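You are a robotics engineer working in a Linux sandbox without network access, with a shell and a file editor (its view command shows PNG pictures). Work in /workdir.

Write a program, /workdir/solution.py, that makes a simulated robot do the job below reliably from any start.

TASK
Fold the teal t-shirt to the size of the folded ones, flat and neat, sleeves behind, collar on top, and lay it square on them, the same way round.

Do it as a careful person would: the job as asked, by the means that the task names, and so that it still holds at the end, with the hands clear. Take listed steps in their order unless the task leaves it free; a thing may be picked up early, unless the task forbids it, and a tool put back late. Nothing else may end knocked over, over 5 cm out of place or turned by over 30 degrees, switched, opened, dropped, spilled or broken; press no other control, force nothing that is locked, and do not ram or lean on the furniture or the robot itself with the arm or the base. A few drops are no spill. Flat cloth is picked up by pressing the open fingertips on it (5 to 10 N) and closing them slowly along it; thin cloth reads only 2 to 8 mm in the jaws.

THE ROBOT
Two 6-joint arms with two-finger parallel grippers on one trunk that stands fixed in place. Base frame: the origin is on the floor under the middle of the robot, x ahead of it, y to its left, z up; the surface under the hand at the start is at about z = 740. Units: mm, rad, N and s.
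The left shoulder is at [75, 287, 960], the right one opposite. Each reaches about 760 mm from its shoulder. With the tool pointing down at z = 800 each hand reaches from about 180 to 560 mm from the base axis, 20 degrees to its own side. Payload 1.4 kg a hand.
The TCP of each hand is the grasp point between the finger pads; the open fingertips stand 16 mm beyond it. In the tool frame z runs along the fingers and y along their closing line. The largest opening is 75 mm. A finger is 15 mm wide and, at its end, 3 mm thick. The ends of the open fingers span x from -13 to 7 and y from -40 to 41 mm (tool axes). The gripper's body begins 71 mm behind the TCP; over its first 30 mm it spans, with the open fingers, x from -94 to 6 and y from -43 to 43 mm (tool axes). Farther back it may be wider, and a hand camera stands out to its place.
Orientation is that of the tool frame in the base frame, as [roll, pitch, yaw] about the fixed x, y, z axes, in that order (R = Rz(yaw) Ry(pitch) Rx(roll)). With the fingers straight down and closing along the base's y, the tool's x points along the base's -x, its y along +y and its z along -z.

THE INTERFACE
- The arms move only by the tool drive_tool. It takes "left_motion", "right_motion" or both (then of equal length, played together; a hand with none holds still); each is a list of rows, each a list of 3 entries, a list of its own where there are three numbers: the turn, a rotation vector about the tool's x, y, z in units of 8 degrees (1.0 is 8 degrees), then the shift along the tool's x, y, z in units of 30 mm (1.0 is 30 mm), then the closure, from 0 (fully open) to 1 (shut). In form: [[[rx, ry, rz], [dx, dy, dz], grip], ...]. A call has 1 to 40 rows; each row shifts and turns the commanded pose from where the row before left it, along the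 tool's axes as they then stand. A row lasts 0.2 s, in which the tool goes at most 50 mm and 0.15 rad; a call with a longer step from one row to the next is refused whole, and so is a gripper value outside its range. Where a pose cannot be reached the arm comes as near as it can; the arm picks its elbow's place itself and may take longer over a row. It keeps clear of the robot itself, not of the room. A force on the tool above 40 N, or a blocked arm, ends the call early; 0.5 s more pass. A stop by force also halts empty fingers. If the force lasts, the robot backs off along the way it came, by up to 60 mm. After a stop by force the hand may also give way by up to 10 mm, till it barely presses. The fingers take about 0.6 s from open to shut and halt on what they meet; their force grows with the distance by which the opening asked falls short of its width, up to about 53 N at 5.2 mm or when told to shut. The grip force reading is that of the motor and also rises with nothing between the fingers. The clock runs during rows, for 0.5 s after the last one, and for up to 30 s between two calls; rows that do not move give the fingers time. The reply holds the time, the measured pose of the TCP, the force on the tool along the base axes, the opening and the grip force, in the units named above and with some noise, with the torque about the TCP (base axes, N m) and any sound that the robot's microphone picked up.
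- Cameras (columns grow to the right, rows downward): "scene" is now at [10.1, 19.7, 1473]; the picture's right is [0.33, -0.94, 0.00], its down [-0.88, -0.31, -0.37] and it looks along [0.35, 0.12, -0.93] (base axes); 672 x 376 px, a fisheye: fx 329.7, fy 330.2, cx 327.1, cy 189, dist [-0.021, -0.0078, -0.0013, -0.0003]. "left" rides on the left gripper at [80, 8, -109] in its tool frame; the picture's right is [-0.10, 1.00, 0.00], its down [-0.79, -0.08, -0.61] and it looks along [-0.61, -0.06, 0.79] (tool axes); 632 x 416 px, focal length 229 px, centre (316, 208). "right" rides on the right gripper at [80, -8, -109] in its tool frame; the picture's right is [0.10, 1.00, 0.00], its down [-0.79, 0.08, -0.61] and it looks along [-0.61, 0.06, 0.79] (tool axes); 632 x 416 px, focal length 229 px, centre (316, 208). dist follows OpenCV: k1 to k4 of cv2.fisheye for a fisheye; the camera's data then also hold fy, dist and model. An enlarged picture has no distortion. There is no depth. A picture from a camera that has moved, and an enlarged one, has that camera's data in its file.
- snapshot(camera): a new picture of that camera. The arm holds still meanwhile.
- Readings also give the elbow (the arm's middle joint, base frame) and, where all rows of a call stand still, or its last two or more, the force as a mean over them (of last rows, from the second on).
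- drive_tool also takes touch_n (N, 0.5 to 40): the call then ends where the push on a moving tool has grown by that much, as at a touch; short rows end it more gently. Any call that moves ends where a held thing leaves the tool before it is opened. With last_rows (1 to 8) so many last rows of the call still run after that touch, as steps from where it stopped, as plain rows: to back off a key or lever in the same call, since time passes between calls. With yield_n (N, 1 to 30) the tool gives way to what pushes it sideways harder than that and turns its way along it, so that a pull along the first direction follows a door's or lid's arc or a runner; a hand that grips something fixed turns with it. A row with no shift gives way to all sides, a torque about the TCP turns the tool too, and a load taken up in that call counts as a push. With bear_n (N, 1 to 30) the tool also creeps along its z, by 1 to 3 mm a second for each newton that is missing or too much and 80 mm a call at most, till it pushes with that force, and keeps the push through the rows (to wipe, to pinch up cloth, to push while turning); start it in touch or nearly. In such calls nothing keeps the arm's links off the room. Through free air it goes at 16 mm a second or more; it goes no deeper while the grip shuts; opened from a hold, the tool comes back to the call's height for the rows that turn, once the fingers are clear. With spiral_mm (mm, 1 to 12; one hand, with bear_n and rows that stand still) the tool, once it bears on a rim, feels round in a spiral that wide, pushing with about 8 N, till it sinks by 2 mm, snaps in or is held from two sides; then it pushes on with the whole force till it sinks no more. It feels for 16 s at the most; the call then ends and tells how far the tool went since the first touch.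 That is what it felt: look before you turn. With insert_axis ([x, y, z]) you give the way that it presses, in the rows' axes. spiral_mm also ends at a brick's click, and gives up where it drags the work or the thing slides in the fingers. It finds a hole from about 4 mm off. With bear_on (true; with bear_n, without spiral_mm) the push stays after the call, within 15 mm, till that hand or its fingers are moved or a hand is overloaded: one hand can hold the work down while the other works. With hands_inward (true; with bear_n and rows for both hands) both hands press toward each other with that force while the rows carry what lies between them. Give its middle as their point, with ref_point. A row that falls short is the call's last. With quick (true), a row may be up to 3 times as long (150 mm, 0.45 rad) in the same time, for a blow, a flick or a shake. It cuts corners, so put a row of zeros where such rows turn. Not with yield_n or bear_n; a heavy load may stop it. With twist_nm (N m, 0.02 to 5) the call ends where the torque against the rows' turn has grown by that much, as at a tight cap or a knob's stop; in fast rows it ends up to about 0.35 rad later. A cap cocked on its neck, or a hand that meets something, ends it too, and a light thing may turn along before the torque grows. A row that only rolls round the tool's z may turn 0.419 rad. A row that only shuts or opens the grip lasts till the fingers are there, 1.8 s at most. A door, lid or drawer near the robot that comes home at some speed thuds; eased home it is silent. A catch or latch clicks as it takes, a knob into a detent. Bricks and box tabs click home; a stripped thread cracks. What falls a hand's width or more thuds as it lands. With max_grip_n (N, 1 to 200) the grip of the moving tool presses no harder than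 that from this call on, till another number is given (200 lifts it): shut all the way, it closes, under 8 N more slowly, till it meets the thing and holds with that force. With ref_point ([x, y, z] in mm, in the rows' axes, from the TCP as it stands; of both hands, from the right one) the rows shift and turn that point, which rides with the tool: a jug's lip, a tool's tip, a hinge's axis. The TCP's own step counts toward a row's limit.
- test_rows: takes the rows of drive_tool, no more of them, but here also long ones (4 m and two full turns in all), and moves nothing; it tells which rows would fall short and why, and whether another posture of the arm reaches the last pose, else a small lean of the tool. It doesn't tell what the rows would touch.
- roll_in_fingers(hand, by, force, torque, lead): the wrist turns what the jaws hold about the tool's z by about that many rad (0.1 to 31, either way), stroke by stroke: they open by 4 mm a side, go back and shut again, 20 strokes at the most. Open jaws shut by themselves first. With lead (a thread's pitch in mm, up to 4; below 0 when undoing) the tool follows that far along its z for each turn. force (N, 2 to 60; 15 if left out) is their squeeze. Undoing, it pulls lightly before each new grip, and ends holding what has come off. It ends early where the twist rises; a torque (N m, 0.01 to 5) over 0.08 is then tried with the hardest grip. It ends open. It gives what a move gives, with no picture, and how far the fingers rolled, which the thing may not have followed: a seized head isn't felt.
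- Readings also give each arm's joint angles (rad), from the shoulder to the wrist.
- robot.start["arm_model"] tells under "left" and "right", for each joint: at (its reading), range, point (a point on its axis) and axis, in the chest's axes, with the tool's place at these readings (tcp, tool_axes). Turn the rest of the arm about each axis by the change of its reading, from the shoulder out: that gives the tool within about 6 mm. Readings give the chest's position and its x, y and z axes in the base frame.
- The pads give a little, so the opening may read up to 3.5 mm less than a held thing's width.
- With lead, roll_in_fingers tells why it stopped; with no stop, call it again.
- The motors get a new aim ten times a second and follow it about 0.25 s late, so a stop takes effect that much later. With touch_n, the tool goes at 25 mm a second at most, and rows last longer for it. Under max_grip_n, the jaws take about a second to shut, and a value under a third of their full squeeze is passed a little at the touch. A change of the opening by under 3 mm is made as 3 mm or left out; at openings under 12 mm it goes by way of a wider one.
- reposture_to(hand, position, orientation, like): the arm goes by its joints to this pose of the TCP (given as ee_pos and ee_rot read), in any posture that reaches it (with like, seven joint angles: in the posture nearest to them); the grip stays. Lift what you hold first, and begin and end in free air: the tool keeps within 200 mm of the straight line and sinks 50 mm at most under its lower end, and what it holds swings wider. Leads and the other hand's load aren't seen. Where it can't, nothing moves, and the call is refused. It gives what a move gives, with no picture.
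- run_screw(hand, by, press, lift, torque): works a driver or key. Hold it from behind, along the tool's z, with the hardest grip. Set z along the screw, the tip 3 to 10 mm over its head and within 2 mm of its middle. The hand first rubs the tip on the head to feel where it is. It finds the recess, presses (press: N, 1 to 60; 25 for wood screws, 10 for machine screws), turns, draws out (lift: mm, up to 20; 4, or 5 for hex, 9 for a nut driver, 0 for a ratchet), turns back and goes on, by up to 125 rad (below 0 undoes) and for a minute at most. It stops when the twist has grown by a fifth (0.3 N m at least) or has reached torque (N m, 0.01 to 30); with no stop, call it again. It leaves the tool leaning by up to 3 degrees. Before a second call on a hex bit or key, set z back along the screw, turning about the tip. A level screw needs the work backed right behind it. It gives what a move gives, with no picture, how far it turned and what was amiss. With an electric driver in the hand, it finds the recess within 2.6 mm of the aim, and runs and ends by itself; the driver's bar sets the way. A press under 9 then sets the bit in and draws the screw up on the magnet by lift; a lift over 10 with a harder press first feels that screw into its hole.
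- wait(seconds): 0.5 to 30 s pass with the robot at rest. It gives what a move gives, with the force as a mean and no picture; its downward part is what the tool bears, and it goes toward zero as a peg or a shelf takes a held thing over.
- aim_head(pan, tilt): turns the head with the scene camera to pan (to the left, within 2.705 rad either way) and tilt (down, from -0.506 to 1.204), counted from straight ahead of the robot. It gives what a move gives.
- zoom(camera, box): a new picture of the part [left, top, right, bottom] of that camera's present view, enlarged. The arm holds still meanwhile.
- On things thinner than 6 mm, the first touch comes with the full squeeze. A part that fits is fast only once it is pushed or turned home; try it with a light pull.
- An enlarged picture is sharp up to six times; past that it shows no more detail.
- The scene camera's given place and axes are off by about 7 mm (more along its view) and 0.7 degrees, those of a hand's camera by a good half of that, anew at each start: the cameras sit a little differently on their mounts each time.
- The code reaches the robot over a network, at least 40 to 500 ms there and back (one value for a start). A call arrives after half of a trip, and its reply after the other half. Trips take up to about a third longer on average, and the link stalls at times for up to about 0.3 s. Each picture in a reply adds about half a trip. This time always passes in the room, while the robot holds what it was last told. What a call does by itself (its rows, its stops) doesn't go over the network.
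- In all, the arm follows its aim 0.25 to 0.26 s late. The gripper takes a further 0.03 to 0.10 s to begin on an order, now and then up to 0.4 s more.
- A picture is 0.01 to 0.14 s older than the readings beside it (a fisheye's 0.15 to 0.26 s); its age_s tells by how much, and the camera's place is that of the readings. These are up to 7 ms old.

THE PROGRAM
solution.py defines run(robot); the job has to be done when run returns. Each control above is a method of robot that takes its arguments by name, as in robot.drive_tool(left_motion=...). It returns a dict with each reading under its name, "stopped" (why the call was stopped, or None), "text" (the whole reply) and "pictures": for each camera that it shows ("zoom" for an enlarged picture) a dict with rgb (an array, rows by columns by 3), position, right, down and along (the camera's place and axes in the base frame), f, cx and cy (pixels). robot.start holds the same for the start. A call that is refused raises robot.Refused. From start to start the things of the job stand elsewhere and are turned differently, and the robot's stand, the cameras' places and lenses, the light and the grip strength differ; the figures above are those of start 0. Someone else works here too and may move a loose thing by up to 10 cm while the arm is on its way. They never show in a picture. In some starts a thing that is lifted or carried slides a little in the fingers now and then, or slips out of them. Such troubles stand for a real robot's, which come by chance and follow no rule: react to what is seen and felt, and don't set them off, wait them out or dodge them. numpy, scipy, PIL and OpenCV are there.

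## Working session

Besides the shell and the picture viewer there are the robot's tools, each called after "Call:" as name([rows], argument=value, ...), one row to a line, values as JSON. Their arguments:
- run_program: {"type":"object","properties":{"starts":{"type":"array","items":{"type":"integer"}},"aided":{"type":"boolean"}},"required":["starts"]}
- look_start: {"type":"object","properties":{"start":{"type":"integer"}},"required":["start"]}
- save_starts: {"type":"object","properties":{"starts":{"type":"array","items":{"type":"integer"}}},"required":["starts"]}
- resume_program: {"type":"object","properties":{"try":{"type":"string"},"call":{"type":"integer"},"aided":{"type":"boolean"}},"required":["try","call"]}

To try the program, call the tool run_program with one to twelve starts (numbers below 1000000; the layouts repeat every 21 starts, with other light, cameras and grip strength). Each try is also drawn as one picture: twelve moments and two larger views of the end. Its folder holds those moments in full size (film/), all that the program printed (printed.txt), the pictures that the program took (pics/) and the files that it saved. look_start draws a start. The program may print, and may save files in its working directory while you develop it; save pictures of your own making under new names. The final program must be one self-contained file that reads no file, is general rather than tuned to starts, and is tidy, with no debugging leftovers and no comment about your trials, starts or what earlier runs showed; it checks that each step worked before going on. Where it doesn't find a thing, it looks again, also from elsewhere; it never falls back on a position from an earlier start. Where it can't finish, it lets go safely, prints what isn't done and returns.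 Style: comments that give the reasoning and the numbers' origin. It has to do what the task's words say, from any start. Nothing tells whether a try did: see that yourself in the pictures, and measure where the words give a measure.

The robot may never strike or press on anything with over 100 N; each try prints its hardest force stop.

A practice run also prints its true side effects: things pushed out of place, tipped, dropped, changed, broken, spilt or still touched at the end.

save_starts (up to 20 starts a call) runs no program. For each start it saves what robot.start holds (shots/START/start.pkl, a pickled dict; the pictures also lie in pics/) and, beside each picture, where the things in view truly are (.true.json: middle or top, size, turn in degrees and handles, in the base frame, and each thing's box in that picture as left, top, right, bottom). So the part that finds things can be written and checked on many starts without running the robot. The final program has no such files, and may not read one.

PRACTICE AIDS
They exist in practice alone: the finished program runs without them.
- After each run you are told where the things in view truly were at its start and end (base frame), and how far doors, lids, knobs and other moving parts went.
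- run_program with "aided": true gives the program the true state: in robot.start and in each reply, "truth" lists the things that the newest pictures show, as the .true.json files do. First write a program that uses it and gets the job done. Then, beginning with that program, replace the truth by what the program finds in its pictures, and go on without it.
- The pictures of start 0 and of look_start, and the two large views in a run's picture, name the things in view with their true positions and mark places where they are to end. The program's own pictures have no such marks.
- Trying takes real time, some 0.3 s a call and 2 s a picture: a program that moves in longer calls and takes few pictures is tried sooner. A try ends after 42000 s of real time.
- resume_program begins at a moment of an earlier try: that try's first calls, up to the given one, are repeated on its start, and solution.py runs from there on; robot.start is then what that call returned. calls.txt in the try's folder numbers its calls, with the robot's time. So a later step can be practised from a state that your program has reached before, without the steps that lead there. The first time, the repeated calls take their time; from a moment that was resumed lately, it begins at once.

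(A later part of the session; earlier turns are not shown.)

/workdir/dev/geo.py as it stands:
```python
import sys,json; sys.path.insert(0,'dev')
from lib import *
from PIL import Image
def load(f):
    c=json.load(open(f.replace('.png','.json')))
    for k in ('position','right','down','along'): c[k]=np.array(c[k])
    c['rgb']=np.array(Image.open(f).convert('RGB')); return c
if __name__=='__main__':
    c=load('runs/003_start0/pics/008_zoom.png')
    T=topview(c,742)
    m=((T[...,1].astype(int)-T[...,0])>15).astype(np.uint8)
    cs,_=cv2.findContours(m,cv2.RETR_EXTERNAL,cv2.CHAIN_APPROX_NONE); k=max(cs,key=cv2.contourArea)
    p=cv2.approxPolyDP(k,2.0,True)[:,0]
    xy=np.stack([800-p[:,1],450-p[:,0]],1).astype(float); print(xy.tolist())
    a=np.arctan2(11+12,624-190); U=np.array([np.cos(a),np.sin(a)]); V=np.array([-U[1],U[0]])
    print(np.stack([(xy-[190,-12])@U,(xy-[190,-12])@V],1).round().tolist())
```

```bash
cd /workdir; sed -n 820,1190p dev/final.py
```

```text
        arms.must(over)
        if not all(map(arms.holds, HANDS)):
            arms.must({h: over[h][::-1] for h in HANDS})  # the other hand takes the fold back
            self.check_hold()
        arms.settle(over, tries=1)
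        # The opened fingers sink and sweep on to the left, which draws the pinched edge flat.
        away = {}
        for h in HANDS:
            tip, axes = arms.planned(h)
            moves = [(sweep * frame.v - 12 * UP) * t for t in (0, *np.linspace(.1, 1, 7))]
            moves += [sweep * frame.v + 45 * UP * t for t in (.5, 1)]
            away[h] = [(tip + move, angles(axes), 30) for move in moves]
        away = arms.plan(away)
        for part in (slice(1), slice(1, 8), slice(8, None)):
            arms.drive({h: away[h][part] for h in HANDS})
        arms.park()

    def fold_side(self):
        """Folds the right side in, by its hem and its sleeve."""
        self.place_shirt()
        frame = flat_frame(self.shirt, -1, self.half_width)
        uv = frame.local(self.shirt.points)
        sleeve = uv[uv[:, 1] < uv[:, 1].min() + 3].mean(0)
        # With the jaws' middle 8 mm in, the outer finger comes down on the table and scoops up
        # both plies. The sleeve ends in a point, so there it is more.
        held = self.hold_right_edge(frame, (38, self.half_width - 8),
                                    (sleeve[0] - 8, -sleeve[1] - 15), plies=2)
        # Shutting draws the cloth in to the inner finger, 18 mm. The bend takes up 17 mm.
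        start = {h: held[h][1] - 18 for h in HANDS}
        radius = {h: max(start[h] - self.crease(h) - 17, 8) for h in HANDS}
        # A first pull to the right takes the slack out and keeps the right hand's goal in reach.
        goal = Frame((frame.origin[0], min(frame.origin[1] - 20, 20)), frame.angle)

        def arc(h, t):
            t = .1 + .9 * t
            return goal.at(held[h][0], radius[h] * (1 - np.cos(np.pi * t)) - start[h],
                           CLOTH + 18 + 17 * t + (.85 * radius[h] + 2) * np.sin(np.pi * t))

        self.swing(goal, arc, sweep=70)

    def roll_over(self):
        """Carries the crease over to the left, so that both sides come to lie under the front."""
        shirt = self.look(CLOTH + 1, 6)
        frame = flat_frame(shirt, 1, self.half_width)
        length = frame.local(shirt.points)[:, 0].max()
        us = {'left': 45, 'right': length - 72}  # clear of the hem's and the shoulder's corner
        creases = {h: -shirt.across(frame, us[h])[0] for h in HANDS}
        if any(abs(creases[h] - self.crease(h)) > 35 for h in HANDS):
            raise Trouble("the first side isn't folded in straight")
        held = self.hold_right_edge(frame, *((us[h], creases[h] - 8) for h in HANDS), plies=4)
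        # The strip is to lie between the two hands. It tapers to the hem, which turns it 3 degrees.
        goal = Frame((self.hem_x, -12), -3)

        def arc(h, t):
            # The shirt is first dragged 154 mm to the right, which is as far as the roll brings it
            # back. Every 2 mm that the hands stop short of the crease's place take 1 mm off the
            # strip's width. They run the last quarter low: the first side, which hangs from them,
            # then trails on the cloth and is drawn under flat instead of bunching up.
            crease = held[h][1] + 8
            short = {'left': 24, 'right': -10}[h] + 1.2 * np.clip(creases[h] - self.crease(h), -8, 15)
            v = np.interp(t, (0, 1), (-154 - crease, crease - short))
            z = np.interp(t, (0, .1, .25, .43, .59, .78, .87, 1), (65, 92, 112, 117, 100, 54, 43, 47))
            return goal.at(held[h][0], v, CLOTH + z)

        self.swing(goal, arc, sweep=50)

    def see_strip(self):
        """The strip's frame, after a check of its width and that the front is up."""
        shirt = self.look(CLOTH + 3, 10)
        frame = strip_frame(shirt)
        # A sleeve's tip may peep out; it drops back in once the strip hangs.
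        self.strip_width = np.median([np.ptp(shirt.across(frame, -u)) for u in range(50, 240, 30)])
        if not len(shirt.sun) or abs(self.strip_width + FLARE - self.pile_size[1]) > 40:
            raise Trouble("the shirt isn't rolled over into a strip of the pile's width")
        return frame

    # ------------------------------------------------------------------------------ onto the pile

    def slide_pile(self, goal):
        """Slides the bare pile by its top to the frame that goal(pile) gives."""
        for _ in range(3):
            pile = self.pile
            to = goal(pile)
            shift = to.origin - pile.origin
            if abs(shift[0]) < 12 and abs(shift[1]) < 15:
                return
            # It turns only while it slides, by about a degree in 5 mm, and a little short.
            most = np.linalg.norm(shift) / 5
            turn = np.clip(to.angle - pile.angle, -most, most)
            shift = goal(Frame(pile.origin, pile.angle + turn)).origin - pile.origin
            point = pile.origin + [max(0, 300 - pile.origin[0]), 0, 0]  # clear of the plate
            self.slide('right', point, PILE_TOP, pile.angle, shift, 1.15 * turn, force=9)
            self.see_pile()

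    def fetch_pile(self):
        """Brings the pile within the left hand's reach, beside the strip."""
        self.see_pile()
        self.see_strip()
        length, width = self.pile_size
        # The plate may hide the near end, so the pile's place is noted by the far one.
        self.home = self.home or Frame(self.pile.at(length / 2, 0), self.pile.angle)
        beside_strip = self.shirt.points[:, 1].min() - width / 2 - 18

        def goal(pile):
            # The left hand has to pass the plate at the near end, and to reach 715 mm from its
            # base at most at the far one. Right of y = -330 its wrist meets the robot's body.
            x, y, _ = pile.origin
            to = Frame((max(x, self.hem_x + 140), y), pile.angle)
            hand = to.at(140, 65) - BASE['left']
            reached = max(y - hand[1] - np.sqrt(max(715 ** 2 - hand[0] ** 2, 0)), -330, y)
            return Frame((to.origin[0], min(reached, beside_strip)), np.clip(pile.angle, -4, 6))

        self.slide_pile(goal)

    def see_trim(self, angle):
        """The trim with which the strip would hang plumb and come to lie as wide as the pile."""
        middle = sum(self.arms.actual(h)[0] for h in HANDS) / 2
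        frame, v = Frame(middle, angle), np.arange(-150., 151.)
        camera = self.enlarged([frame.at(0, k, middle[2] - z) for k in v[[0, -1]] for z in (0, 250)])
        # Seen from the head, the shoulders show beside the hem's half 70 to 110 mm under the hands.
        band = project(camera, [[frame.at(5, k, middle[2] - z) for k in v] for z in range(70, 111, 5)])
        teal = cv2.remap(teal_mask(camera['rgb'])[0], band.astype(np.float32), None, cv2.INTER_NEAREST)
        seen = v[teal.any(0)]
        if not 120 < len(seen) < 220:  # that isn't the strip's whole width
            return TRIM
        # Laid down, the left edge lies 20 mm farther out than it is seen here, the right one 11.
        left, right = np.array([seen.max() + 20, 11 - seen.min()]) - self.pile_size[1] / 2
        # A strip that leans to the right hangs lower on the left, and that shoulder would stick
        # out. Each mm that the left hand is higher swings both edges 0.3 mm to the left.
        higher = np.clip(5 + .45 * (right - left), -8, 20)
        # A degree moves the left edge by 0.6 mm and the right one by 0.8; four fifths are corrected.
        more = np.array([1.3 * (left + .3 * higher), right - .3 * higher])
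        return TRIM + [*np.clip(more, 2 - TRIM[:2], 15), higher, 0]

    def lay(self):
        """Lifts the strip by its waist and lays it on the pile, folded in two."""
        arms = self.arms
        self.see_pile()
        pile, strip = self.pile, self.see_strip()
        # The bend takes 4 mm of the upper half, and the collar's points may stand 5 mm proud.
        upper = self.pile_size[0] + 9
        edges = self.shirt.across(strip, -upper)
        # Some 30 mm in, the fingers take the turned-in sides along: four plies, over 5 mm.
        # Wide jaws gather enough cloth for the fold to hang from.
        inset = {'left': edges[1] - 27, 'right': edges[0] + 29}
        spots = {h: (strip.at(-upper, inset[h]), (strip.angle - 90, WAIST_PITCH[h], 0),
                     -SIDE[h] * strip.v) for h in HANDS}
        landed = self.pinch(spots, CLOTH + 3, opening=68, force=10, good=5., least=2.7)
        left, right = (arms.actual(h)[0] for h in HANDS)
        middle, shut = (left + right) / 2, np.linalg.norm(left - right) / 2
        taut = np.linalg.norm(landed['left'] - landed['right']) / 2 + SPREAD
        # Stretched out to the right, the arms bring the shirt down about 4 mm too far that way.
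        aside = strip.local((landed['left'] + landed['right']) / 2)[1] - edges.mean() + 4

        def both(steps):
            """Paths from (middle, direction, half the gap, roll, trim)."""
            ways = {h: [] for h in HANDS}
            for point, angle, gap, roll, (*splays, higher, nearer) in steps:
                for h, splay in zip(HANDS, splays):
                    offset = SIDE[h] * np.array([-nearer / 2, gap, higher / 2])
                    tip = Frame(point, angle).at(*offset) + point[2] * UP
                    ways[h].append((tip, (angle - 90, WAIST_PITCH[h] + SIDE[h] * splay, roll), 0))
            return arms.plan(ways, LOOSE_ROLL)

        # The jaws have gathered half their opening from each half; the fold sags by 15 mm.
        hang = upper - 34 + 15
        high = np.array([*middle[:2], PILE_TOP + hang + 30])
        lift = both([(middle + (high - middle) * t, strip.angle, blend(t, (0, .3), shut, taut), 30 * t,
                      blend(t, (.15, .6), 0, TRIM)) for t in fractions(17)])
        arms.track({h: lift[h][:3] for h in HANDS}, LOOSE_ROLL)  # 50 mm up, it can still be put back
        self.check_hold()
        arms.track({h: lift[h][3:] for h in HANDS}, LOOSE_ROLL, parts=2)
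        self.check_hold()
        trim = self.see_trim(strip.angle)

        def laying(t):
            # The ends are set down at the far edge and bend away from the robot. The hands then
            # sink as they come back, and end high enough not to drag the pile along. Rather too
            # far out than too near, since cloth can be pulled into line but not pushed.
            knots = (0, .25, .36, .58, .81, 1)
            u = np.interp(t, knots, (30, 24, 4, -56, -122, -178)) + self.pile_size[0] / 2
            z = np.interp(t, knots, (hang + 30, hang - 38, hang - 59, hang - 101, 74, 40))
            return pile.at(u, aside, PILE_TOP + z)

        n = 4 + int(np.linalg.norm(laying(0) - high) / 14)
        carry = both([(high + (laying(0) - high) * t, strip.angle + (pile.angle - strip.angle) * t,
                       taut, 30, blend(t, (0, .4), TRIM, trim)) for t in fractions(n)])
        arms.track(carry, LOOSE_ROLL, parts=1 + n // 8)
        arms.settle(carry, LOOSE_ROLL, tolerance=4)  # with a hand too low, it would come down askew
        self.check_hold()
        self.on_pile = True
        # As the shirt tips over, higher turns into nearer. The left hand leans out of the head's view.
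        laid = np.array([max(trim[0], 22), trim[1], 0, .6 * trim[2]])
        down = both([(laying(t), pile.angle, taut, blend(t, (.4, .9), 30, 10),
                      blend(t, (.55, .9), trim, laid)) for t in fractions(30)])
        # As the motion turns, the friction does, and each arm lags anew by up to 15 mm. Short parts
        # keep the hands level while the ends come down.
        arms.track({h: down[h][:18] for h in HANDS}, LOOSE_ROLL, parts=9)
        arms.track({h: down[h][18:] for h in HANDS}, LOOSE_ROLL, parts=3)
        self.align()
        self.release()

    def align(self):
        """Slowly pulls the folded shirt into line with the pile; twice if it hasn't followed."""
        arms, pile = self.arms, self.pile
        # It is laid about 10 mm too far out on purpose. The pulls come to 50 mm at most, which
        # keeps the hands over the pile.
        for expected, most in ((10, 32), (0, 12)):
            try:
                u, v = packet_middle(self.look_on_pile(), pile, self.pile_size[0] + 5,
                                     self.strip_width + FLARE)
            except Again:  # the arms hide it
                u, v = expected, 0
            u = np.clip(u, expected / 2, most)  # a hidden collar makes it seem nearer
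            if u < 5:
                return
            # The fold settles 3 mm outward when let go. The shirt trails like a cart: its far half
            # follows a move aside by less than half, so going all the way would set it askew.
            pull = -(u + 3) * pile.u - .4 * np.clip(v, -30, 30) * pile.v
            aims, ends = ({h: [(pose(h)[0] + pull, pose(h)[1], 0)] for h in HANDS}
                          for pose in (arms.planned, arms.actual))
            if not arms.drive(aims, step=6):
                return
            arms.settle(ends, tolerance=3, tries=1)

    def release(self):
        """Sets the fold down and draws the opened fingers out of it, sideways and up."""
        arms, pile = self.arms, self.pile
        arms.drive({h: [(arms.planned(h)[0] - 6 * (UP + pile.u), arms.planned(h)[1], opening)
                        for opening in (0, 10, 20, 28)] for h in HANDS})
        away = {}
        for h in HANDS:
            tip, axes = arms.planned(h)
            moves = [(SIDE[h] * 40 * pile.v + 30 * UP) * t for t in fractions(4)]
            away[h] = [(tip + move, angles(axes), 28) for move in (*moves, moves[-1] + 50 * UP)]
        arms.drive(arms.plan(away, LOOSE_ROLL))
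        arms.park()

    # ------------------------------------------------------------------------------ the pile's return

    def push_pile(self, from_left, shift, turn):
        """Pushes the pile on its left side or its far end, down at the table, under the shirt.

        The two spread fingertips keep it from turning.
        """
        arms, pile, h = self.arms, self.pile, 'right'
        distance = np.linalg.norm(shift)
        way = shift / distance
        length, width = self.pile_size

        def pose(s):
            # The fingers lean, so that the gripper stays off the shirt. The lowest of the pile
            # stands out by up to 9 mm.
            frame = Frame(pile.origin + way * s, pile.angle + turn * np.clip(s / distance, 0, 1))
            if from_left:
                back, wish, opening = (width / 2 + 9) / (way @ frame.v), (frame.angle + 90, -10, 0), 75
            else:
                back, wish, opening = (length / 2 + 7) / (way @ frame.u), (frame.angle, -20, 0), 60
            return frame.origin + way * back + TABLE * UP, wish, opening

        arms.forget_tilt(h)
        start, wish, opening = pose(-45)  # beyond what the hand's reading may be off
        arms.travel({h: (start + 90 * UP, wish, opening)})
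        low = arms.plan({h: [(start + 18 * UP, wish, opening)]}, (10, 1, 3))
        arms.must(low, step=20)
        arms.settle(low, (10, 1, 3), tolerance=5, tries=1, mask=(1, 1, 0))
        arms.stay({h: [opening] * 10}, bear_n=4)
        arms.touched(h, TABLE)
        # Sideways the arm is soft and trails its aim by 15 mm more as it pushes. Toward the robot
        # it is stiff: there the rows stop 3 mm short, and rise so that the fingers don't dig in.
        lead = arms.planned(h)[0] - arms.actual(h)[0]
        end, rise = (distance + 15, 0) if from_left else (distance - 3, 10)
        stroke = []
        for t in fractions(10 + distance // 7):
            tip, wish, opening = pose(np.interp(t, (0, 1), (-45, end)))
            stroke.append((tip + lead + rise * t * UP, wish, opening))
        arms.drive(arms.plan({h: stroke}, (10, 1, 3)), bear_n=3)
        back = arms.planned(h)[0] - 35 * way
        arms.must(arms.plan({h: [(back + z * UP, wish, opening) for z in (12, 90)]}), step=25)
        arms.park([h])

    def return_pile(self):
        """Puts the pile back; tells whether it is within 45 mm of its place (50 are allowed)."""
        if self.home is None:
            return True
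        home = Frame(self.home.at(-self.pile_size[0] / 2, 0), self.home.angle)
        if not self.on_pile:
            self.see_pile()
            self.slide_pile(lambda pile: home)
        # The shirt may stand out at the near end and must not touch the robot. So a pile that lay
        # close to the plate is left up to 25 mm farther out.
        clear = self.plate_x + self.pile_size[0] / 2 + 35
        goal = home.origin + [np.clip(clear - home.origin[0], 0, 25), 0, 0]

        def shirt_end():
            # The shirt hides the pile now, so the shirt tells how far the pile has gone.
            points = self.look_on_pile().points
            return far_end(box_frame(points), points)

        for _ in range(4 * self.on_pile):
            pile = self.pile
            u, v = pile.local(goal)
            if np.linalg.norm(pile.origin - home.origin) < 30 or min(u, v) > -9:
                break
            # A push may go 12 degrees off square and turn the pile by a degree in 15 mm.
            from_left, far = v < u, -min(u, v)
            u, v = np.clip([u, v], [-far, -.22 * far][::-1 if from_left else 1], .22 * far)
            shift = pile.at(u, v) - pile.origin
            turn = np.clip(home.angle - pile.angle, -far / 15, far / 15)
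            before = shirt_end()
            self.push_pile(from_left, shift, turn)
            self.pile = Frame(pile.origin + shift, pile.angle + turn)
            after = shirt_end()
            self.pile = Frame(after.at(*before.local(pile.origin)),
                              pile.angle + after.angle - before.angle)
        return np.linalg.norm(self.pile.origin - home.origin) < 45

    # ------------------------------------------------------------------------------ the whole

    def faults(self):
        """What the head camera shows to be amiss with the shirt on the pile."""
        shirt = self.look_on_pile()
        uv = self.pile.local(shirt.points)
        edges = np.array([-uv.min(0), uv.max(0)]) - self.pile_size / 2
        oversize = edges.sum(0)
        print(f'Folded to {np.ptp(uv, axis=0).round()} mm on a pile of {self.pile_size.round()} mm;'
              f' near, right, far and left edge stand out by {edges.ravel().round()} mm.')
        found = {"the shirt's front isn't on top": not len(shirt.sun),
                 "the shirt isn't within 25 mm of the pile's size": abs(oversize).max() > 25,
                 "the shirt isn't within 25 mm of the pile's edges": abs(edges).max() > 25}
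        return [fault for fault, there in found.items() if there]

    def attempt(self, step, trail):
        """Does a step, up to three times. Each step looks afresh at how things lie."""
        for tries_left in (2, 1, 0):
            self.wary = tries_left > 0
            try:
                return step()
            except Again as why:
                if self.on_pile or not tries_left:
                    raise
                print(f'Beginning a step anew: {why}.')
                self.let_go(np.array(trail))


def run(robot):
    job = Job(robot)
    to_right, to_robot = (0, -1, 0), (-.5, 0, 0)
    steps = [('find the shirt and the pile', job.survey, to_right),
             ('fold in the first side', job.fold_side, to_right),
             ('fold under the second side', job.roll_over, to_right),
             ('bring the pile within reach', job.fetch_pile, to_right),
             ('fold the shirt in half onto the pile', job.lay, to_robot)]
    undone = []
    for k, (_, step, trail) in enumerate(steps):
        try:
            job.attempt(step, trail)
        except Trouble as why:
            undone.append(f"{', '.join(name for name, _, _ in steps[k:])} ({why})")
            break
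    try:
        if undone:
            job.let_go()
        else:
            undone += job.faults()
        if not job.attempt(job.return_pile, to_right):
            undone.append("the pile isn't back in its place")
    except Trouble as why:
        undone.append(f'tidying up ({why})')
    print('Not done: ' + '; '.join(undone) + '.' if undone else 'Done.')
```

Call:
run_program(starts=[987,988,989,990,991,992,1000,1005,1001,1002,1003,1004])

```text
start 987: the program ran to its end; ended at 211 s after 114 calls; force stops 0; side effects: none; picture: runs/053_start987/film.png
truly, at the start (base frame, mm): teal t-shirt middle [421.0, 0.0, 742.0], its own corners (two of the hem, then the upper outer ends) [[199.0, -178.0, 742.0], [181.0, 154.0, 742.0], [523.0, 258.0, 743.0], [549.0, -246.0, 743.0]], the middle of its top edge [624.0, 11.0, 742.0], 100% lying open; folded white t-shirt middle [336.0, -409.0, 771.0], turned -73.0 degrees; folded yellow t-shirt middle [346.0, -398.0, 750.0], turned -75.0 degrees
truly, at the end (base frame, mm): teal t-shirt middle [329.0, -423.0, 798.0], its own corners (two of the hem, then the upper outer ends) [[412.0, -381.0, 800.0], [431.0, -444.0, 787.0], [360.0, -360.0, 791.0], [378.0, -451.0, 809.0]], the middle of its top edge [434.0, -392.0, 799.0], 25% lying open; folded white t-shirt middle [345.0, -416.0, 771.0], turned -71.0 degrees; folded yellow t-shirt middle [354.0, -407.0, 750.0], turned -73.0 degrees
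Folded to [221. 181.] mm on a pile of [226. 185.] mm; near, right, far and left edge stand out by [ 3.  2. -9. -6.] mm.
Done.

start 988: the program ran to its end; ended at 231 s after 118 calls; force stops 0; side effects: none; picture: runs/053_start988/film.png
truly, at the start (base frame, mm): teal t-shirt middle [421.0, 50.0, 742.0], its own corners (two of the hem, then the upper outer ends) [[199.0, -128.0, 742.0], [181.0, 204.0, 742.0], [523.0, 308.0, 743.0], [549.0, -196.0, 743.0]], the middle of its top edge [624.0, 61.0, 742.0], 100% lying open; folded white t-shirt middle [288.0, -291.0, 771.0], turned -93.0 degrees; folded yellow t-shirt middle [298.0, -290.0, 750.0], turned -95.0 degrees
truly, at the end (base frame, mm): teal t-shirt middle [310.0, -296.0, 797.0], its own corners (two of the hem, then the upper outer ends) [[399.0, -292.0, 791.0], [401.0, -289.0, 795.0], [394.0, -278.0, 794.0], [380.0, -342.0, 803.0]], the middle of its top edge [417.0, -286.0, 786.0], 27% lying open; folded white t-shirt middle [314.0, -290.0, 771.0], turned -94.0 degrees; folded yellow t-shirt middle [322.0, -290.0, 750.0], turned -96.0 degrees
Folded to [235. 209.] mm on a pile of [236. 192.] mm; near, right, far and left edge stand out by [-4.  7.  2. 10.] mm.
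Done.

start 989: the program ran to its end; ended at 212 s after 107 calls; force stops 0; side effects: none; picture: runs/053_start989/film.png
truly, at the start (base frame, mm): teal t-shirt middle [421.0, 0.0, 742.0], its own corners (two of the hem, then the upper outer ends) [[199.0, -178.0, 742.0], [181.0, 154.0, 742.0], [523.0, 258.0, 743.0], [549.0, -246.0, 743.0]], the middle of its top edge [624.0, 11.0, 742.0], 100% lying open; folded white t-shirt middle [340.0, -376.0, 771.0], turned -108.0 degrees; folded yellow t-shirt middle [350.0, -374.0, 750.0], turned -111.0 degrees
truly, at the end (base frame, mm): teal t-shirt middle [323.0, -389.0, 796.0], its own corners (two of the hem, then the upper outer ends) [[427.0, -360.0, 786.0], [416.0, -413.0, 789.0], [387.0, -350.0, 791.0], [359.0, -448.0, 799.0]], the middle of its top edge [435.0, -395.0, 783.0], 25% lying open; folded white t-shirt middle [331.0, -386.0, 771.0], turned -98.0 degrees; folded yellow t-shirt middle [342.0, -390.0, 750.0], turned -101.0 degrees
Folded to [233. 199.] mm on a pile of [234. 192.] mm; near, right, far and left edge stand out by [-7.  5.  6.  2.] mm.
Done.

start 990: the program ran to its end; ended at 209 s after 113 calls; force stops 0; side effects: none; picture: runs/053_start990/film.png
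truly, at the start (base frame, mm): teal t-shirt middle [448.0, -11.0, 742.0], its own corners (two of the hem, then the upper outer ends) [[225.0, -189.0, 742.0], [208.0, 144.0, 742.0], [550.0, 247.0, 743.0], [576.0, -257.0, 743.0]], the middle of its top edge [651.0, 0.0, 742.0], 100% lying open; folded white t-shirt middle [410.0, -454.0, 771.0], turned -76.0 degrees; folded yellow t-shirt middle [420.0, -441.0, 750.0], turned -79.0 degrees
truly, at the end (base frame, mm): teal t-shirt middle [414.0, -468.0, 795.0], its own corners (two of the hem, then the upper outer ends) [[505.0, -439.0, 792.0], [510.0, -467.0, 789.0], [465.0, -414.0, 796.0], [493.0, -480.0, 801.0]], the middle of its top edge [518.0, -458.0, 785.0], 26% lying open; folded white t-shirt middle [413.0, -469.0, 771.0], turned -75.0 degrees; folded yellow t-shirt middle [423.0, -457.0, 750.0], turned -77.0 degrees
Folded to [231. 199.] mm on a pile of [232. 191.] mm; near, right, far and left edge stand out by [-11.   5.  11.   3.] mm.
Done.

start 991: the program ran to its end; ended at 182 s after 96 calls; force stops 0; side effects: none; picture: runs/053_start991/film.png
truly, at the start (base frame, mm): teal t-shirt middle [501.0, 118.0, 742.0], its own corners (two of the hem, then the upper outer ends) [[291.0, -75.0, 742.0], [252.0, 256.0, 742.0], [586.0, 382.0, 743.0], [644.0, -119.0, 743.0]], the middle of its top edge [702.0, 141.0, 742.0], 100% lying open; folded white t-shirt middle [415.0, -307.0, 771.0], turned -93.0 degrees; folded yellow t-shirt middle [425.0, -308.0, 750.0], turned -96.0 degrees
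truly, at the end (base frame, mm): teal t-shirt middle [404.0, -297.0, 796.0], its own corners (two of the hem, then the upper outer ends) [[510.0, -260.0, 786.0], [497.0, -340.0, 786.0], [462.0, -253.0, 799.0], [454.0, -336.0, 803.0]], the middle of its top edge [513.0, -289.0, 784.0], 27% lying open; folded white t-shirt middle [415.0, -307.0, 771.0], turned -93.0 degrees; folded yellow t-shirt middle [425.0, -308.0, 750.0], turned -96.0 degrees
Folded to [215. 194.] mm on a pile of [221. 182.] mm; near, right, far and left edge stand out by [-0. -8. -7. 21.] mm.
Done.

start 992: the program ran to its end; ended at 257 s after 124 calls; force stops 0; side effects: none; picture: runs/053_start992/film.png
truly, at the start (base frame, mm): teal t-shirt middle [421.0, -50.0, 742.0], its own corners (two of the hem, then the upper outer ends) [[199.0, -228.0, 742.0], [181.0, 104.0, 742.0], [523.0, 208.0, 743.0], [549.0, -296.0, 743.0]], the middle of its top edge [624.0, -39.0, 742.0], 100% lying open; folded white t-shirt middle [306.0, -453.0, 771.0], turned -75.0 degrees; folded yellow t-shirt middle [316.0, -441.0, 750.0], turned -78.0 degrees
truly, at the end (base frame, mm): teal t-shirt middle [316.0, -461.0, 795.0], its own corners (two of the hem, then the upper outer ends) [[422.0, -421.0, 790.0], [417.0, -459.0, 793.0], [354.0, -404.0, 791.0], [357.0, -505.0, 797.0]], the middle of its top edge [423.0, -442.0, 794.0], 25% lying open; folded white t-shirt middle [325.0, -458.0, 771.0], turned -74.0 degrees; folded yellow t-shirt middle [335.0, -446.0, 750.0], turned -77.0 degrees
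Folded to [232. 195.] mm on a pile of [228. 189.] mm; near, right, far and left edge stand out by [-7. 10. 12. -4.] mm.
Done.

start 1000: the program ran to its end; ended at 198 s after 108 calls; force stops 0; side effects: none; picture: runs/053_start1000/film.png
truly, at the start (base frame, mm): teal t-shirt middle [421.0, 100.0, 742.0], its own corners (two of the hem, then the upper outer ends) [[199.0, -78.0, 742.0], [181.0, 255.0, 742.0], [523.0, 359.0, 743.0], [549.0, -146.0, 743.0]], the middle of its top edge [624.0, 111.0, 742.0], 100% lying open; folded white t-shirt middle [276.0, -231.0, 771.0], turned -88.0 degrees; folded yellow t-shirt middle [286.0, -227.0, 750.0], turned -91.0 degrees
truly, at the end (base frame, mm): teal t-shirt middle [292.0, -233.0, 797.0], its own corners (two of the hem, then the upper outer ends) [[395.0, -191.0, 788.0], [378.0, -228.0, 794.0], [354.0, -172.0, 801.0], [345.0, -273.0, 801.0]], the middle of its top edge [400.0, -244.0, 783.0], 25% lying open; folded white t-shirt middle [297.0, -233.0, 771.0], turned -87.0 degrees; folded yellow t-shirt middle [308.0, -225.0, 750.0], turned -88.0 degrees
Folded to [228. 186.] mm on a pile of [228. 189.] mm; near, right, far and left edge stand out by [-7.  3.  7. -6.] mm.
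Done.

start 1005: the program ran to its end; ended at 229 s after 113 calls; force stops 0; side effects: none; picture: runs/053_start1005/film.png
truly, at the start (base frame, mm): teal t-shirt middle [421.0, 0.0, 742.0], its own corners (two of the hem, then the upper outer ends) [[199.0, -178.0, 742.0], [181.0, 154.0, 742.0], [523.0, 258.0, 743.0], [549.0, -246.0, 743.0]], the middle of its top edge [624.0, 11.0, 742.0], 100% lying open; folded white t-shirt middle [287.0, -370.0, 771.0], turned -94.0 degrees; folded yellow t-shirt middle [297.0, -371.0, 750.0], turned -97.0 degrees
truly, at the end (base frame, mm): teal t-shirt middle [303.0, -383.0, 796.0], its own corners (two of the hem, then the upper outer ends) [[371.0, -356.0, 795.0], [410.0, -429.0, 785.0], [354.0, -352.0, 805.0], [358.0, -416.0, 807.0]], the middle of its top edge [415.0, -397.0, 783.0], 27% lying open; folded white t-shirt middle [319.0, -382.0, 771.0], turned -95.0 degrees; folded yellow t-shirt middle [328.0, -385.0, 750.0], turned -97.0 degrees
Folded to [235. 191.] mm on a pile of [229. 189.] mm; near, right, far and left edge stand out by [5. 2. 1. 1.] mm.
Done.

start 1001: the program ran to its end; ended at 199 s after 107 calls; force stops 0; side effects: none; picture: runs/053_start1001/film.png
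truly, at the start (base frame, mm): teal t-shirt middle [412.0, 53.0, 742.0], its own corners (two of the hem, then the upper outer ends) [[183.0, -117.0, 742.0], [178.0, 216.0, 742.0], [523.0, 307.0, 743.0], [530.0, -198.0, 743.0]], the middle of its top edge [615.0, 56.0, 742.0], 100% lying open; folded white t-shirt middle [304.0, -371.0, 771.0], turned -102.0 degrees; folded yellow t-shirt middle [314.0, -373.0, 750.0], turned -105.0 degrees
truly, at the end (base frame, mm): teal t-shirt middle [311.0, -369.0, 795.0], its own corners (two of the hem, then the upper outer ends) [[412.0, -346.0, 789.0], [409.0, -418.0, 786.0], [368.0, -345.0, 802.0], [371.0, -379.0, 802.0]], the middle of its top edge [419.0, -384.0, 784.0], 27% lying open; folded white t-shirt middle [317.0, -375.0, 771.0], turned -99.0 degrees; folded yellow t-shirt middle [327.0, -379.0, 750.0], turned -102.0 degrees
Folded to [231. 206.] mm on a pile of [227. 189.] mm; near, right, far and left edge stand out by [-3. -3.  6. 20.] mm.
Done.

start 1002: the program ran to its end; ended at 222 s after 112 calls; force stops 0; side effects: none; picture: runs/053_start1002/film.png
truly, at the start (base frame, mm): teal t-shirt middle [465.0, -51.0, 742.0], its own corners (two of the hem, then the upper outer ends) [[241.0, -227.0, 742.0], [227.0, 105.0, 742.0], [568.0, 206.0, 743.0], [591.0, -298.0, 743.0]], the middle of its top edge [668.0, -42.0, 742.0], 100% lying open; folded white t-shirt middle [362.0, -482.0, 771.0], turned -77.0 degrees; folded yellow t-shirt middle [373.0, -470.0, 750.0], turned -80.0 degrees
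truly, at the end (base frame, mm): teal t-shirt middle [374.0, -489.0, 794.0], its own corners (two of the hem, then the upper outer ends) [[475.0, -435.0, 787.0], [462.0, -507.0, 788.0], [432.0, -434.0, 792.0], [426.0, -524.0, 798.0]], the middle of its top edge [487.0, -468.0, 783.0], 28% lying open; folded white t-shirt middle [380.0, -488.0, 771.0], turned -82.0 degrees; folded yellow t-shirt middle [393.0, -478.0, 750.0], turned -84.0 degrees
Folded to [233. 192.] mm on a pile of [227. 185.] mm; near, right, far and left edge stand out by [-6.  8. 12. -1.] mm.
Done.

start 1003: the program ran to its end; ended at 238 s after 117 calls; force stops 0; side effects: none; picture: runs/053_start1003/film.png
truly, at the start (base frame, mm): teal t-shirt middle [471.0, 0.0, 742.0], its own corners (two of the hem, then the upper outer ends) [[249.0, -178.0, 742.0], [231.0, 154.0, 742.0], [573.0, 258.0, 743.0], [599.0, -246.0, 743.0]], the middle of its top edge [674.0, 11.0, 742.0], 100% lying open; folded white t-shirt middle [381.0, -400.0, 771.0], turned -85.0 degrees; folded yellow t-shirt middle [393.0, -392.0, 750.0], turned -87.0 degrees
truly, at the end (base frame, mm): teal t-shirt middle [373.0, -409.0, 796.0], its own corners (two of the hem, then the upper outer ends) [[467.0, -352.0, 789.0], [482.0, -433.0, 789.0], [421.0, -399.0, 791.0], [420.0, -458.0, 798.0]], the middle of its top edge [483.0, -412.0, 789.0], 26% lying open; folded white t-shirt middle [385.0, -411.0, 771.0], turned -87.0 degrees; folded yellow t-shirt middle [396.0, -406.0, 750.0], turned -90.0 degrees
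Folded to [232. 191.] mm on a pile of [231. 191.] mm; near, right, far and left edge stand out by [ 1.  0. -0. -1.] mm.
Done.

start 1004: the program ran to its end; ended at 215 s after 96 calls; force stops 0; side effects: none; picture: runs/053_start1004/film.png
truly, at the start (base frame, mm): teal t-shirt middle [471.0, 101.0, 742.0], its own corners (two of the hem, then the upper outer ends) [[249.0, -78.0, 742.0], [231.0, 255.0, 742.0], [573.0, 359.0, 743.0], [599.0, -146.0, 743.0]], the middle of its top edge [674.0, 111.0, 742.0], 100% lying open; folded white t-shirt middle [372.0, -275.0, 771.0], turned -99.0 degrees; folded yellow t-shirt middle [382.0, -278.0, 750.0], turned -101.0 degrees
truly, at the end (base frame, mm): teal t-shirt middle [362.0, -276.0, 797.0], its own corners (two of the hem, then the upper outer ends) [[474.0, -251.0, 788.0], [457.0, -325.0, 786.0], [399.0, -259.0, 795.0], [388.0, -340.0, 797.0]], the middle of its top edge [471.0, -297.0, 785.0], 26% lying open; folded white t-shirt middle [372.0, -275.0, 771.0], turned -99.0 degrees; folded yellow t-shirt middle [382.0, -278.0, 750.0], turned -101.0 degrees
Folded to [241. 188.] mm on a pile of [232. 191.] mm; near, right, far and left edge stand out by [ 1.  5.  9. -8.] mm.
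Done.
```

```bash
cd /workdir; python3 dev/regr.py 053 v 2>&1 | tail -30; python3 dev/over.py 053 6 1.0 faults 797; grep -h SPLAY runs/053_*/log.txt
```

```text
            FL    FR     W shear    sw    ww    ws    wh  ssun   inL   inR   slL   slR    du    jL    jR   gap    dz  roll   spL   spR    px    py    pa
053_1000      4    16   185    -5    45   161   162   154   -13    37    39    15    11    -0     8     8    21    -1    30    27     2   344  -243    -1
053_1001     27     0   202     3    42   179   176   155   -16    38    39    15     9    -1     6     7    19     6    57    22    15   334  -331    -6
053_1002     -1    20   190    -4    35   166   169   166    -1    37    35    16     7     5     7     7    18    14    63    10    14   349  -332     4
053_1003      5     6   189    -4    39   170   167   170   -10    37    36    15    16    -0     7     7    20     2    49    23     7   377  -325     4
053_1004      0    13   183    -4    36   178   167   191    -5    40    38    13    10     1     7     8    21    -7    54    16    -3   376  -282    -9
053_1005      3     2   186   -10    35   173   169   170    -6    38    37    17     9    -0     6     7    22     2    42    23    20   340  -324    -4
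053_987     -2   -12   166    -8    25   176   169   173    -8    34    39    10    11     4     7     7    17    16    51    18    14   348  -330    12
053_988     33    12   208     1    44   161   179   139     1    35    38    14     9     1     7     7    23    26    56     9    24   337  -297    -3
053_989     23    10   198    -0    30   168   171   161    -2    37    36    23    16     1     7     7    22     1    66    -1    -4   351  -320    -3
053_990     13    18   198    -6    43   165   174   154    -5    35    37    15     9     3     7     6    19     6    66    16    10   390  -315     4
053_991     27     8   193     2    36   160   157   169     1    38    39    15    10     3     9     7    21    -8    58    26    10   395  -302    -3
053_992     -3    29   189    -9    31   164   172   165    -1    39    38    16     9     1     7     9    22    13    61     2     6   348  -331     6
mean        11    10   191    -4    37   168   169   164    -5    37    37    16    10     1     7     7    20     6    54    16    10   357  -311     0
sd        12.8  10.0  10.5   4.2   5.9   6.6   5.7  12.4   5.2   1.7   1.4   2.8   2.7   1.8   0.6   0.7   1.8   9.5  10.0   8.8   8.2  20.5  25.5   5.7
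            FL    FR     W shear    sw    ww    ws    wh  ssun   inL   inR   slL   slR    du    jL    jR   gap    dz  roll   spL   spR    px    py    pa 12
FL        1.00     .  0.78  0.86  0.42 -0.24  0.25 -0.61     .     .  0.29  0.30     . -0.26  0.26 -0.46  0.36     .  0.29     .  0.26     .     . -0.49
FR           .  1.00  0.36     .  0.26 -0.57     .     .  0.41  0.35 -0.32  0.32 -0.26     .     .  0.35  0.45     .  0.26 -0.44 -0.30     .  0.22     .
W         0.78  0.36  1.00  0.64  0.61 -0.34  0.46 -0.67  0.21     .     .  0.49     . -0.33     . -0.36  0.50     .  0.41 -0.26  0.20     .     . -0.50
shear     0.86     .  0.64  1.00  0.35     .     . -0.37     .     .  0.24     .     .     .  0.35 -0.40     .     .  0.31     .     .     .     . -0.50
sw        0.42  0.26  0.61  0.35  1.00 -0.29     . -0.54 -0.30     .     .     .     . -0.41     .     .  0.22     . -0.27  0.42  0.21     .  0.51 -0.44
(660, 1740, 3)
  SPLAY 31.0 8.0 -4.0 0.0
  SPLAY 25.0 20.0 7.0 0.0
  SPLAY 10.0 17.0 12.0 0.0
  SPLAY 25.0 11.0 1.0 0.0
  SPLAY 19.0 2.0 -2.0 0.0
  SPLAY 28.0 24.0 8.0 0.0
  SPLAY 16.0 19.0 10.0 0.0
  SPLAY 9.0 28.0 20.0 0.0
  SPLAY 4.0 4.0 7.0 0.0
  SPLAY 18.0 14.0 7.0 0.0
  SPLAY 31.0 16.0 1.0 0.0
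  SPLAY 3.0 10.0 11.0 0.0
```

View /workdir/pics/sheet.png

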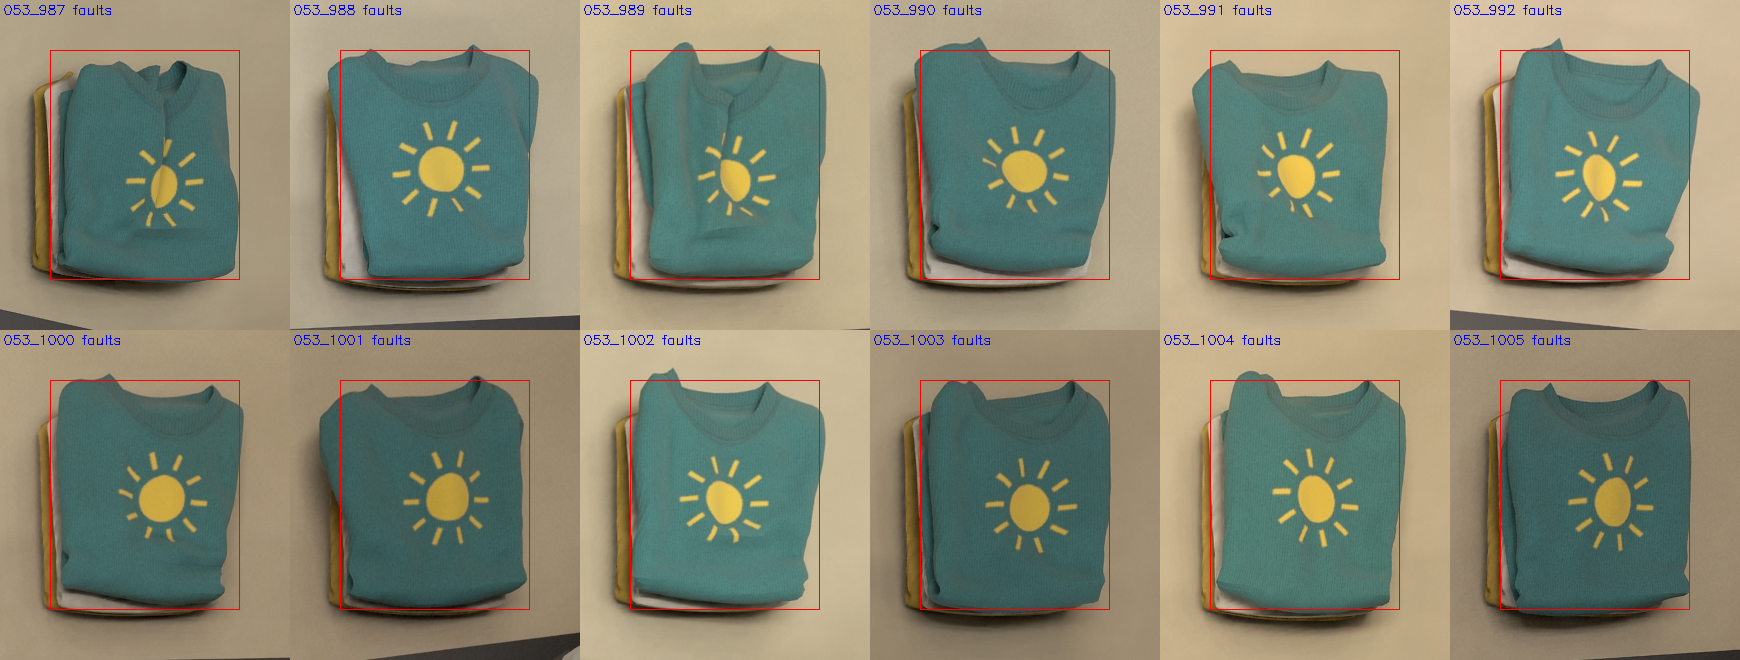

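```bash
cd /workdir; python3 dev/hang.py 053 6 on_hold 320; cp pics/sheet.png pics/sheet_a.png; cat dev/hang.py; cat dev/over.py; grep -n PIC runs/053_start987/log.txt; ls runs/053_start987/pics
```

```text
(1280, 1920, 3)
# hang.py RUN cols : the hooks' pictures of the hanging shirt, and the packet
import sys,glob,re,cv2,numpy as np
run,cols=sys.argv[1],int(sys.argv[2]); tags=sys.argv[3].split(',') if len(sys.argv)>3 else ['on_hold','align','faults']; H=int(sys.argv[4]) if len(sys.argv)>4 else 270
ims=[]
for d in sorted(sum((glob.glob(f'runs/{r}*') for r in run.split(',')),[]),key=lambda d:(d[5:8],int(d.split('start')[1]))):
    fs=sorted(glob.glob(d+'/pics/*zoom.png')); names=re.findall(r'PIC (\S+)',open(d+'/log.txt').read())
    for f,n in zip(fs,names):
        if n in tags:
            im=cv2.imread(f); h,w=im.shape[:2]; s=H/max(h,w); im=cv2.resize(im,(int(w*s),int(h*s)),interpolation=cv2.INTER_AREA)
            c=np.zeros((H,H,3),np.uint8); c[:im.shape[0],:im.shape[1]]=(255*(im/255.)**.65).astype(np.uint8)
            cv2.putText(c,d[5:].replace('start',''),(3,14),0,.45,(0,0,255),1); ims.append(c)
while len(ims)%cols: ims.append(ims[0]*0)
S=np.vstack([np.hstack(ims[i:i+cols]) for i in range(0,len(ims),cols)]); cv2.imwrite('pics/sheet.png',S); print(S.shape)
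import sys,glob,os,re; sys.path.insert(0,'dev')
from geo import load,project
import numpy as np, cv2
# over.py run cols scale tags z : views in the pile's frame (as last seen) with its outline
run,cols,sc=sys.argv[1],int(sys.argv[2]),float(sys.argv[3]); tags=sys.argv[4].split(','); zs=[float(z) for z in sys.argv[5].split(',')]
ims=[]
for d in sorted(glob.glob(f'runs/{run}*'),key=lambda d:(d[5:8],int(d.split('start')[1]))):
    fs=sorted(glob.glob(d+'/pics/*zoom.png')); txt=open(d+'/log.txt').read(); names=re.findall(r'PIC (\S+)',txt)
    m=re.findall(r'  pile \[ *(\S+) +(\S+) +\S+ *\] (\S+)',txt.split('PIC align')[0])
    if not m: continue
    x,y,a=map(float,m[-1]); a=np.radians(a); U=np.array([np.cos(a),np.sin(a),0]); V=np.array([-U[1],U[0],0])
    for t,z in zip(tags,zs*9):
        t,_,i=t.partition(':'); ks=[k for k,n in enumerate(names) if n==t and k<len(fs)]
        if not ks: continue
        for w in (ks if i=='*' else [ks[int(i or -1)]]):
            c=load(fs[w]); u,v=np.meshgrid(np.arange(165,-165,-1/sc),np.arange(145,-145,-1/sc),indexing='ij')
            uv=project(c,np.array([x,y,z])+u[...,None]*U+v[...,None]*V).astype(np.float32)
            im=cv2.remap(c['rgb'],uv[...,0],uv[...,1],cv2.INTER_LINEAR); im=np.ascontiguousarray((255*(im/255.)**.8).astype(np.uint8))
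            cv2.rectangle(im,(int((145-94.5)*sc),int((165-114.5)*sc)),(int((145+94.5)*sc),int((165+114.5)*sc)),(255,0,0),1)
            cv2.putText(im,d[5:].replace('start','')+' '+t,(3,14),0,.45,(0,0,255),1); ims.append(im)
while len(ims)%cols: ims.append(ims[0]*0)
S=np.vstack([np.hstack(ims[i:i+cols]) for i in range(0,len(ims),cols)]); cv2.imwrite('pics/sheet.png',S[...,::-1]); print(S.shape)
3:PIC survey
5:PIC place_shirt
31:PIC roll_over
57:PIC see_strip
67:PIC see_strip
81:PIC on_hold
82:PIC see_trim
90:PIC on_hold
103:PIC align
107:PIC align
112:PIC faults
114:PIC shirt_end
123:PIC shirt_end
124:PIC shirt_end
133:PIC shirt_end
000_left.json
000_left.png
000_right.json
000_right.png
000_scene.json
000_scene.png
003_scene.json
003_scene.png
004_zoom.json
004_zoom.png
005_zoom.json
005_zoom.png
008_left.json
008_left.png
017_right.json
017_right.png
034_zoom.json
034_zoom.png
036_left.json
036_left.png
045_right.json
045_right.png
063_scene.json
063_scene.png
064_zoom.json
064_zoom.png
073_scene.json
073_scene.png
074_scene.json
074_scene.png
075_zoom.json
075_zoom.png
077_left.json
077_left.png
078_right.json
078_right.png
088_zoom.json
088_zoom.png
089_zoom.json
089_zoom.png
097_zoom.json
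097_zoom.png
112_zoom.json
112_zoom.png
115_zoom.json
115_zoom.png
120_zoom.json
120_zoom.png
121_zoom.json
121_zoom.png
130_zoom.json
130_zoom.png
131_zoom.json
131_zoom.png
139_zoom.json
139_zoom.png
```

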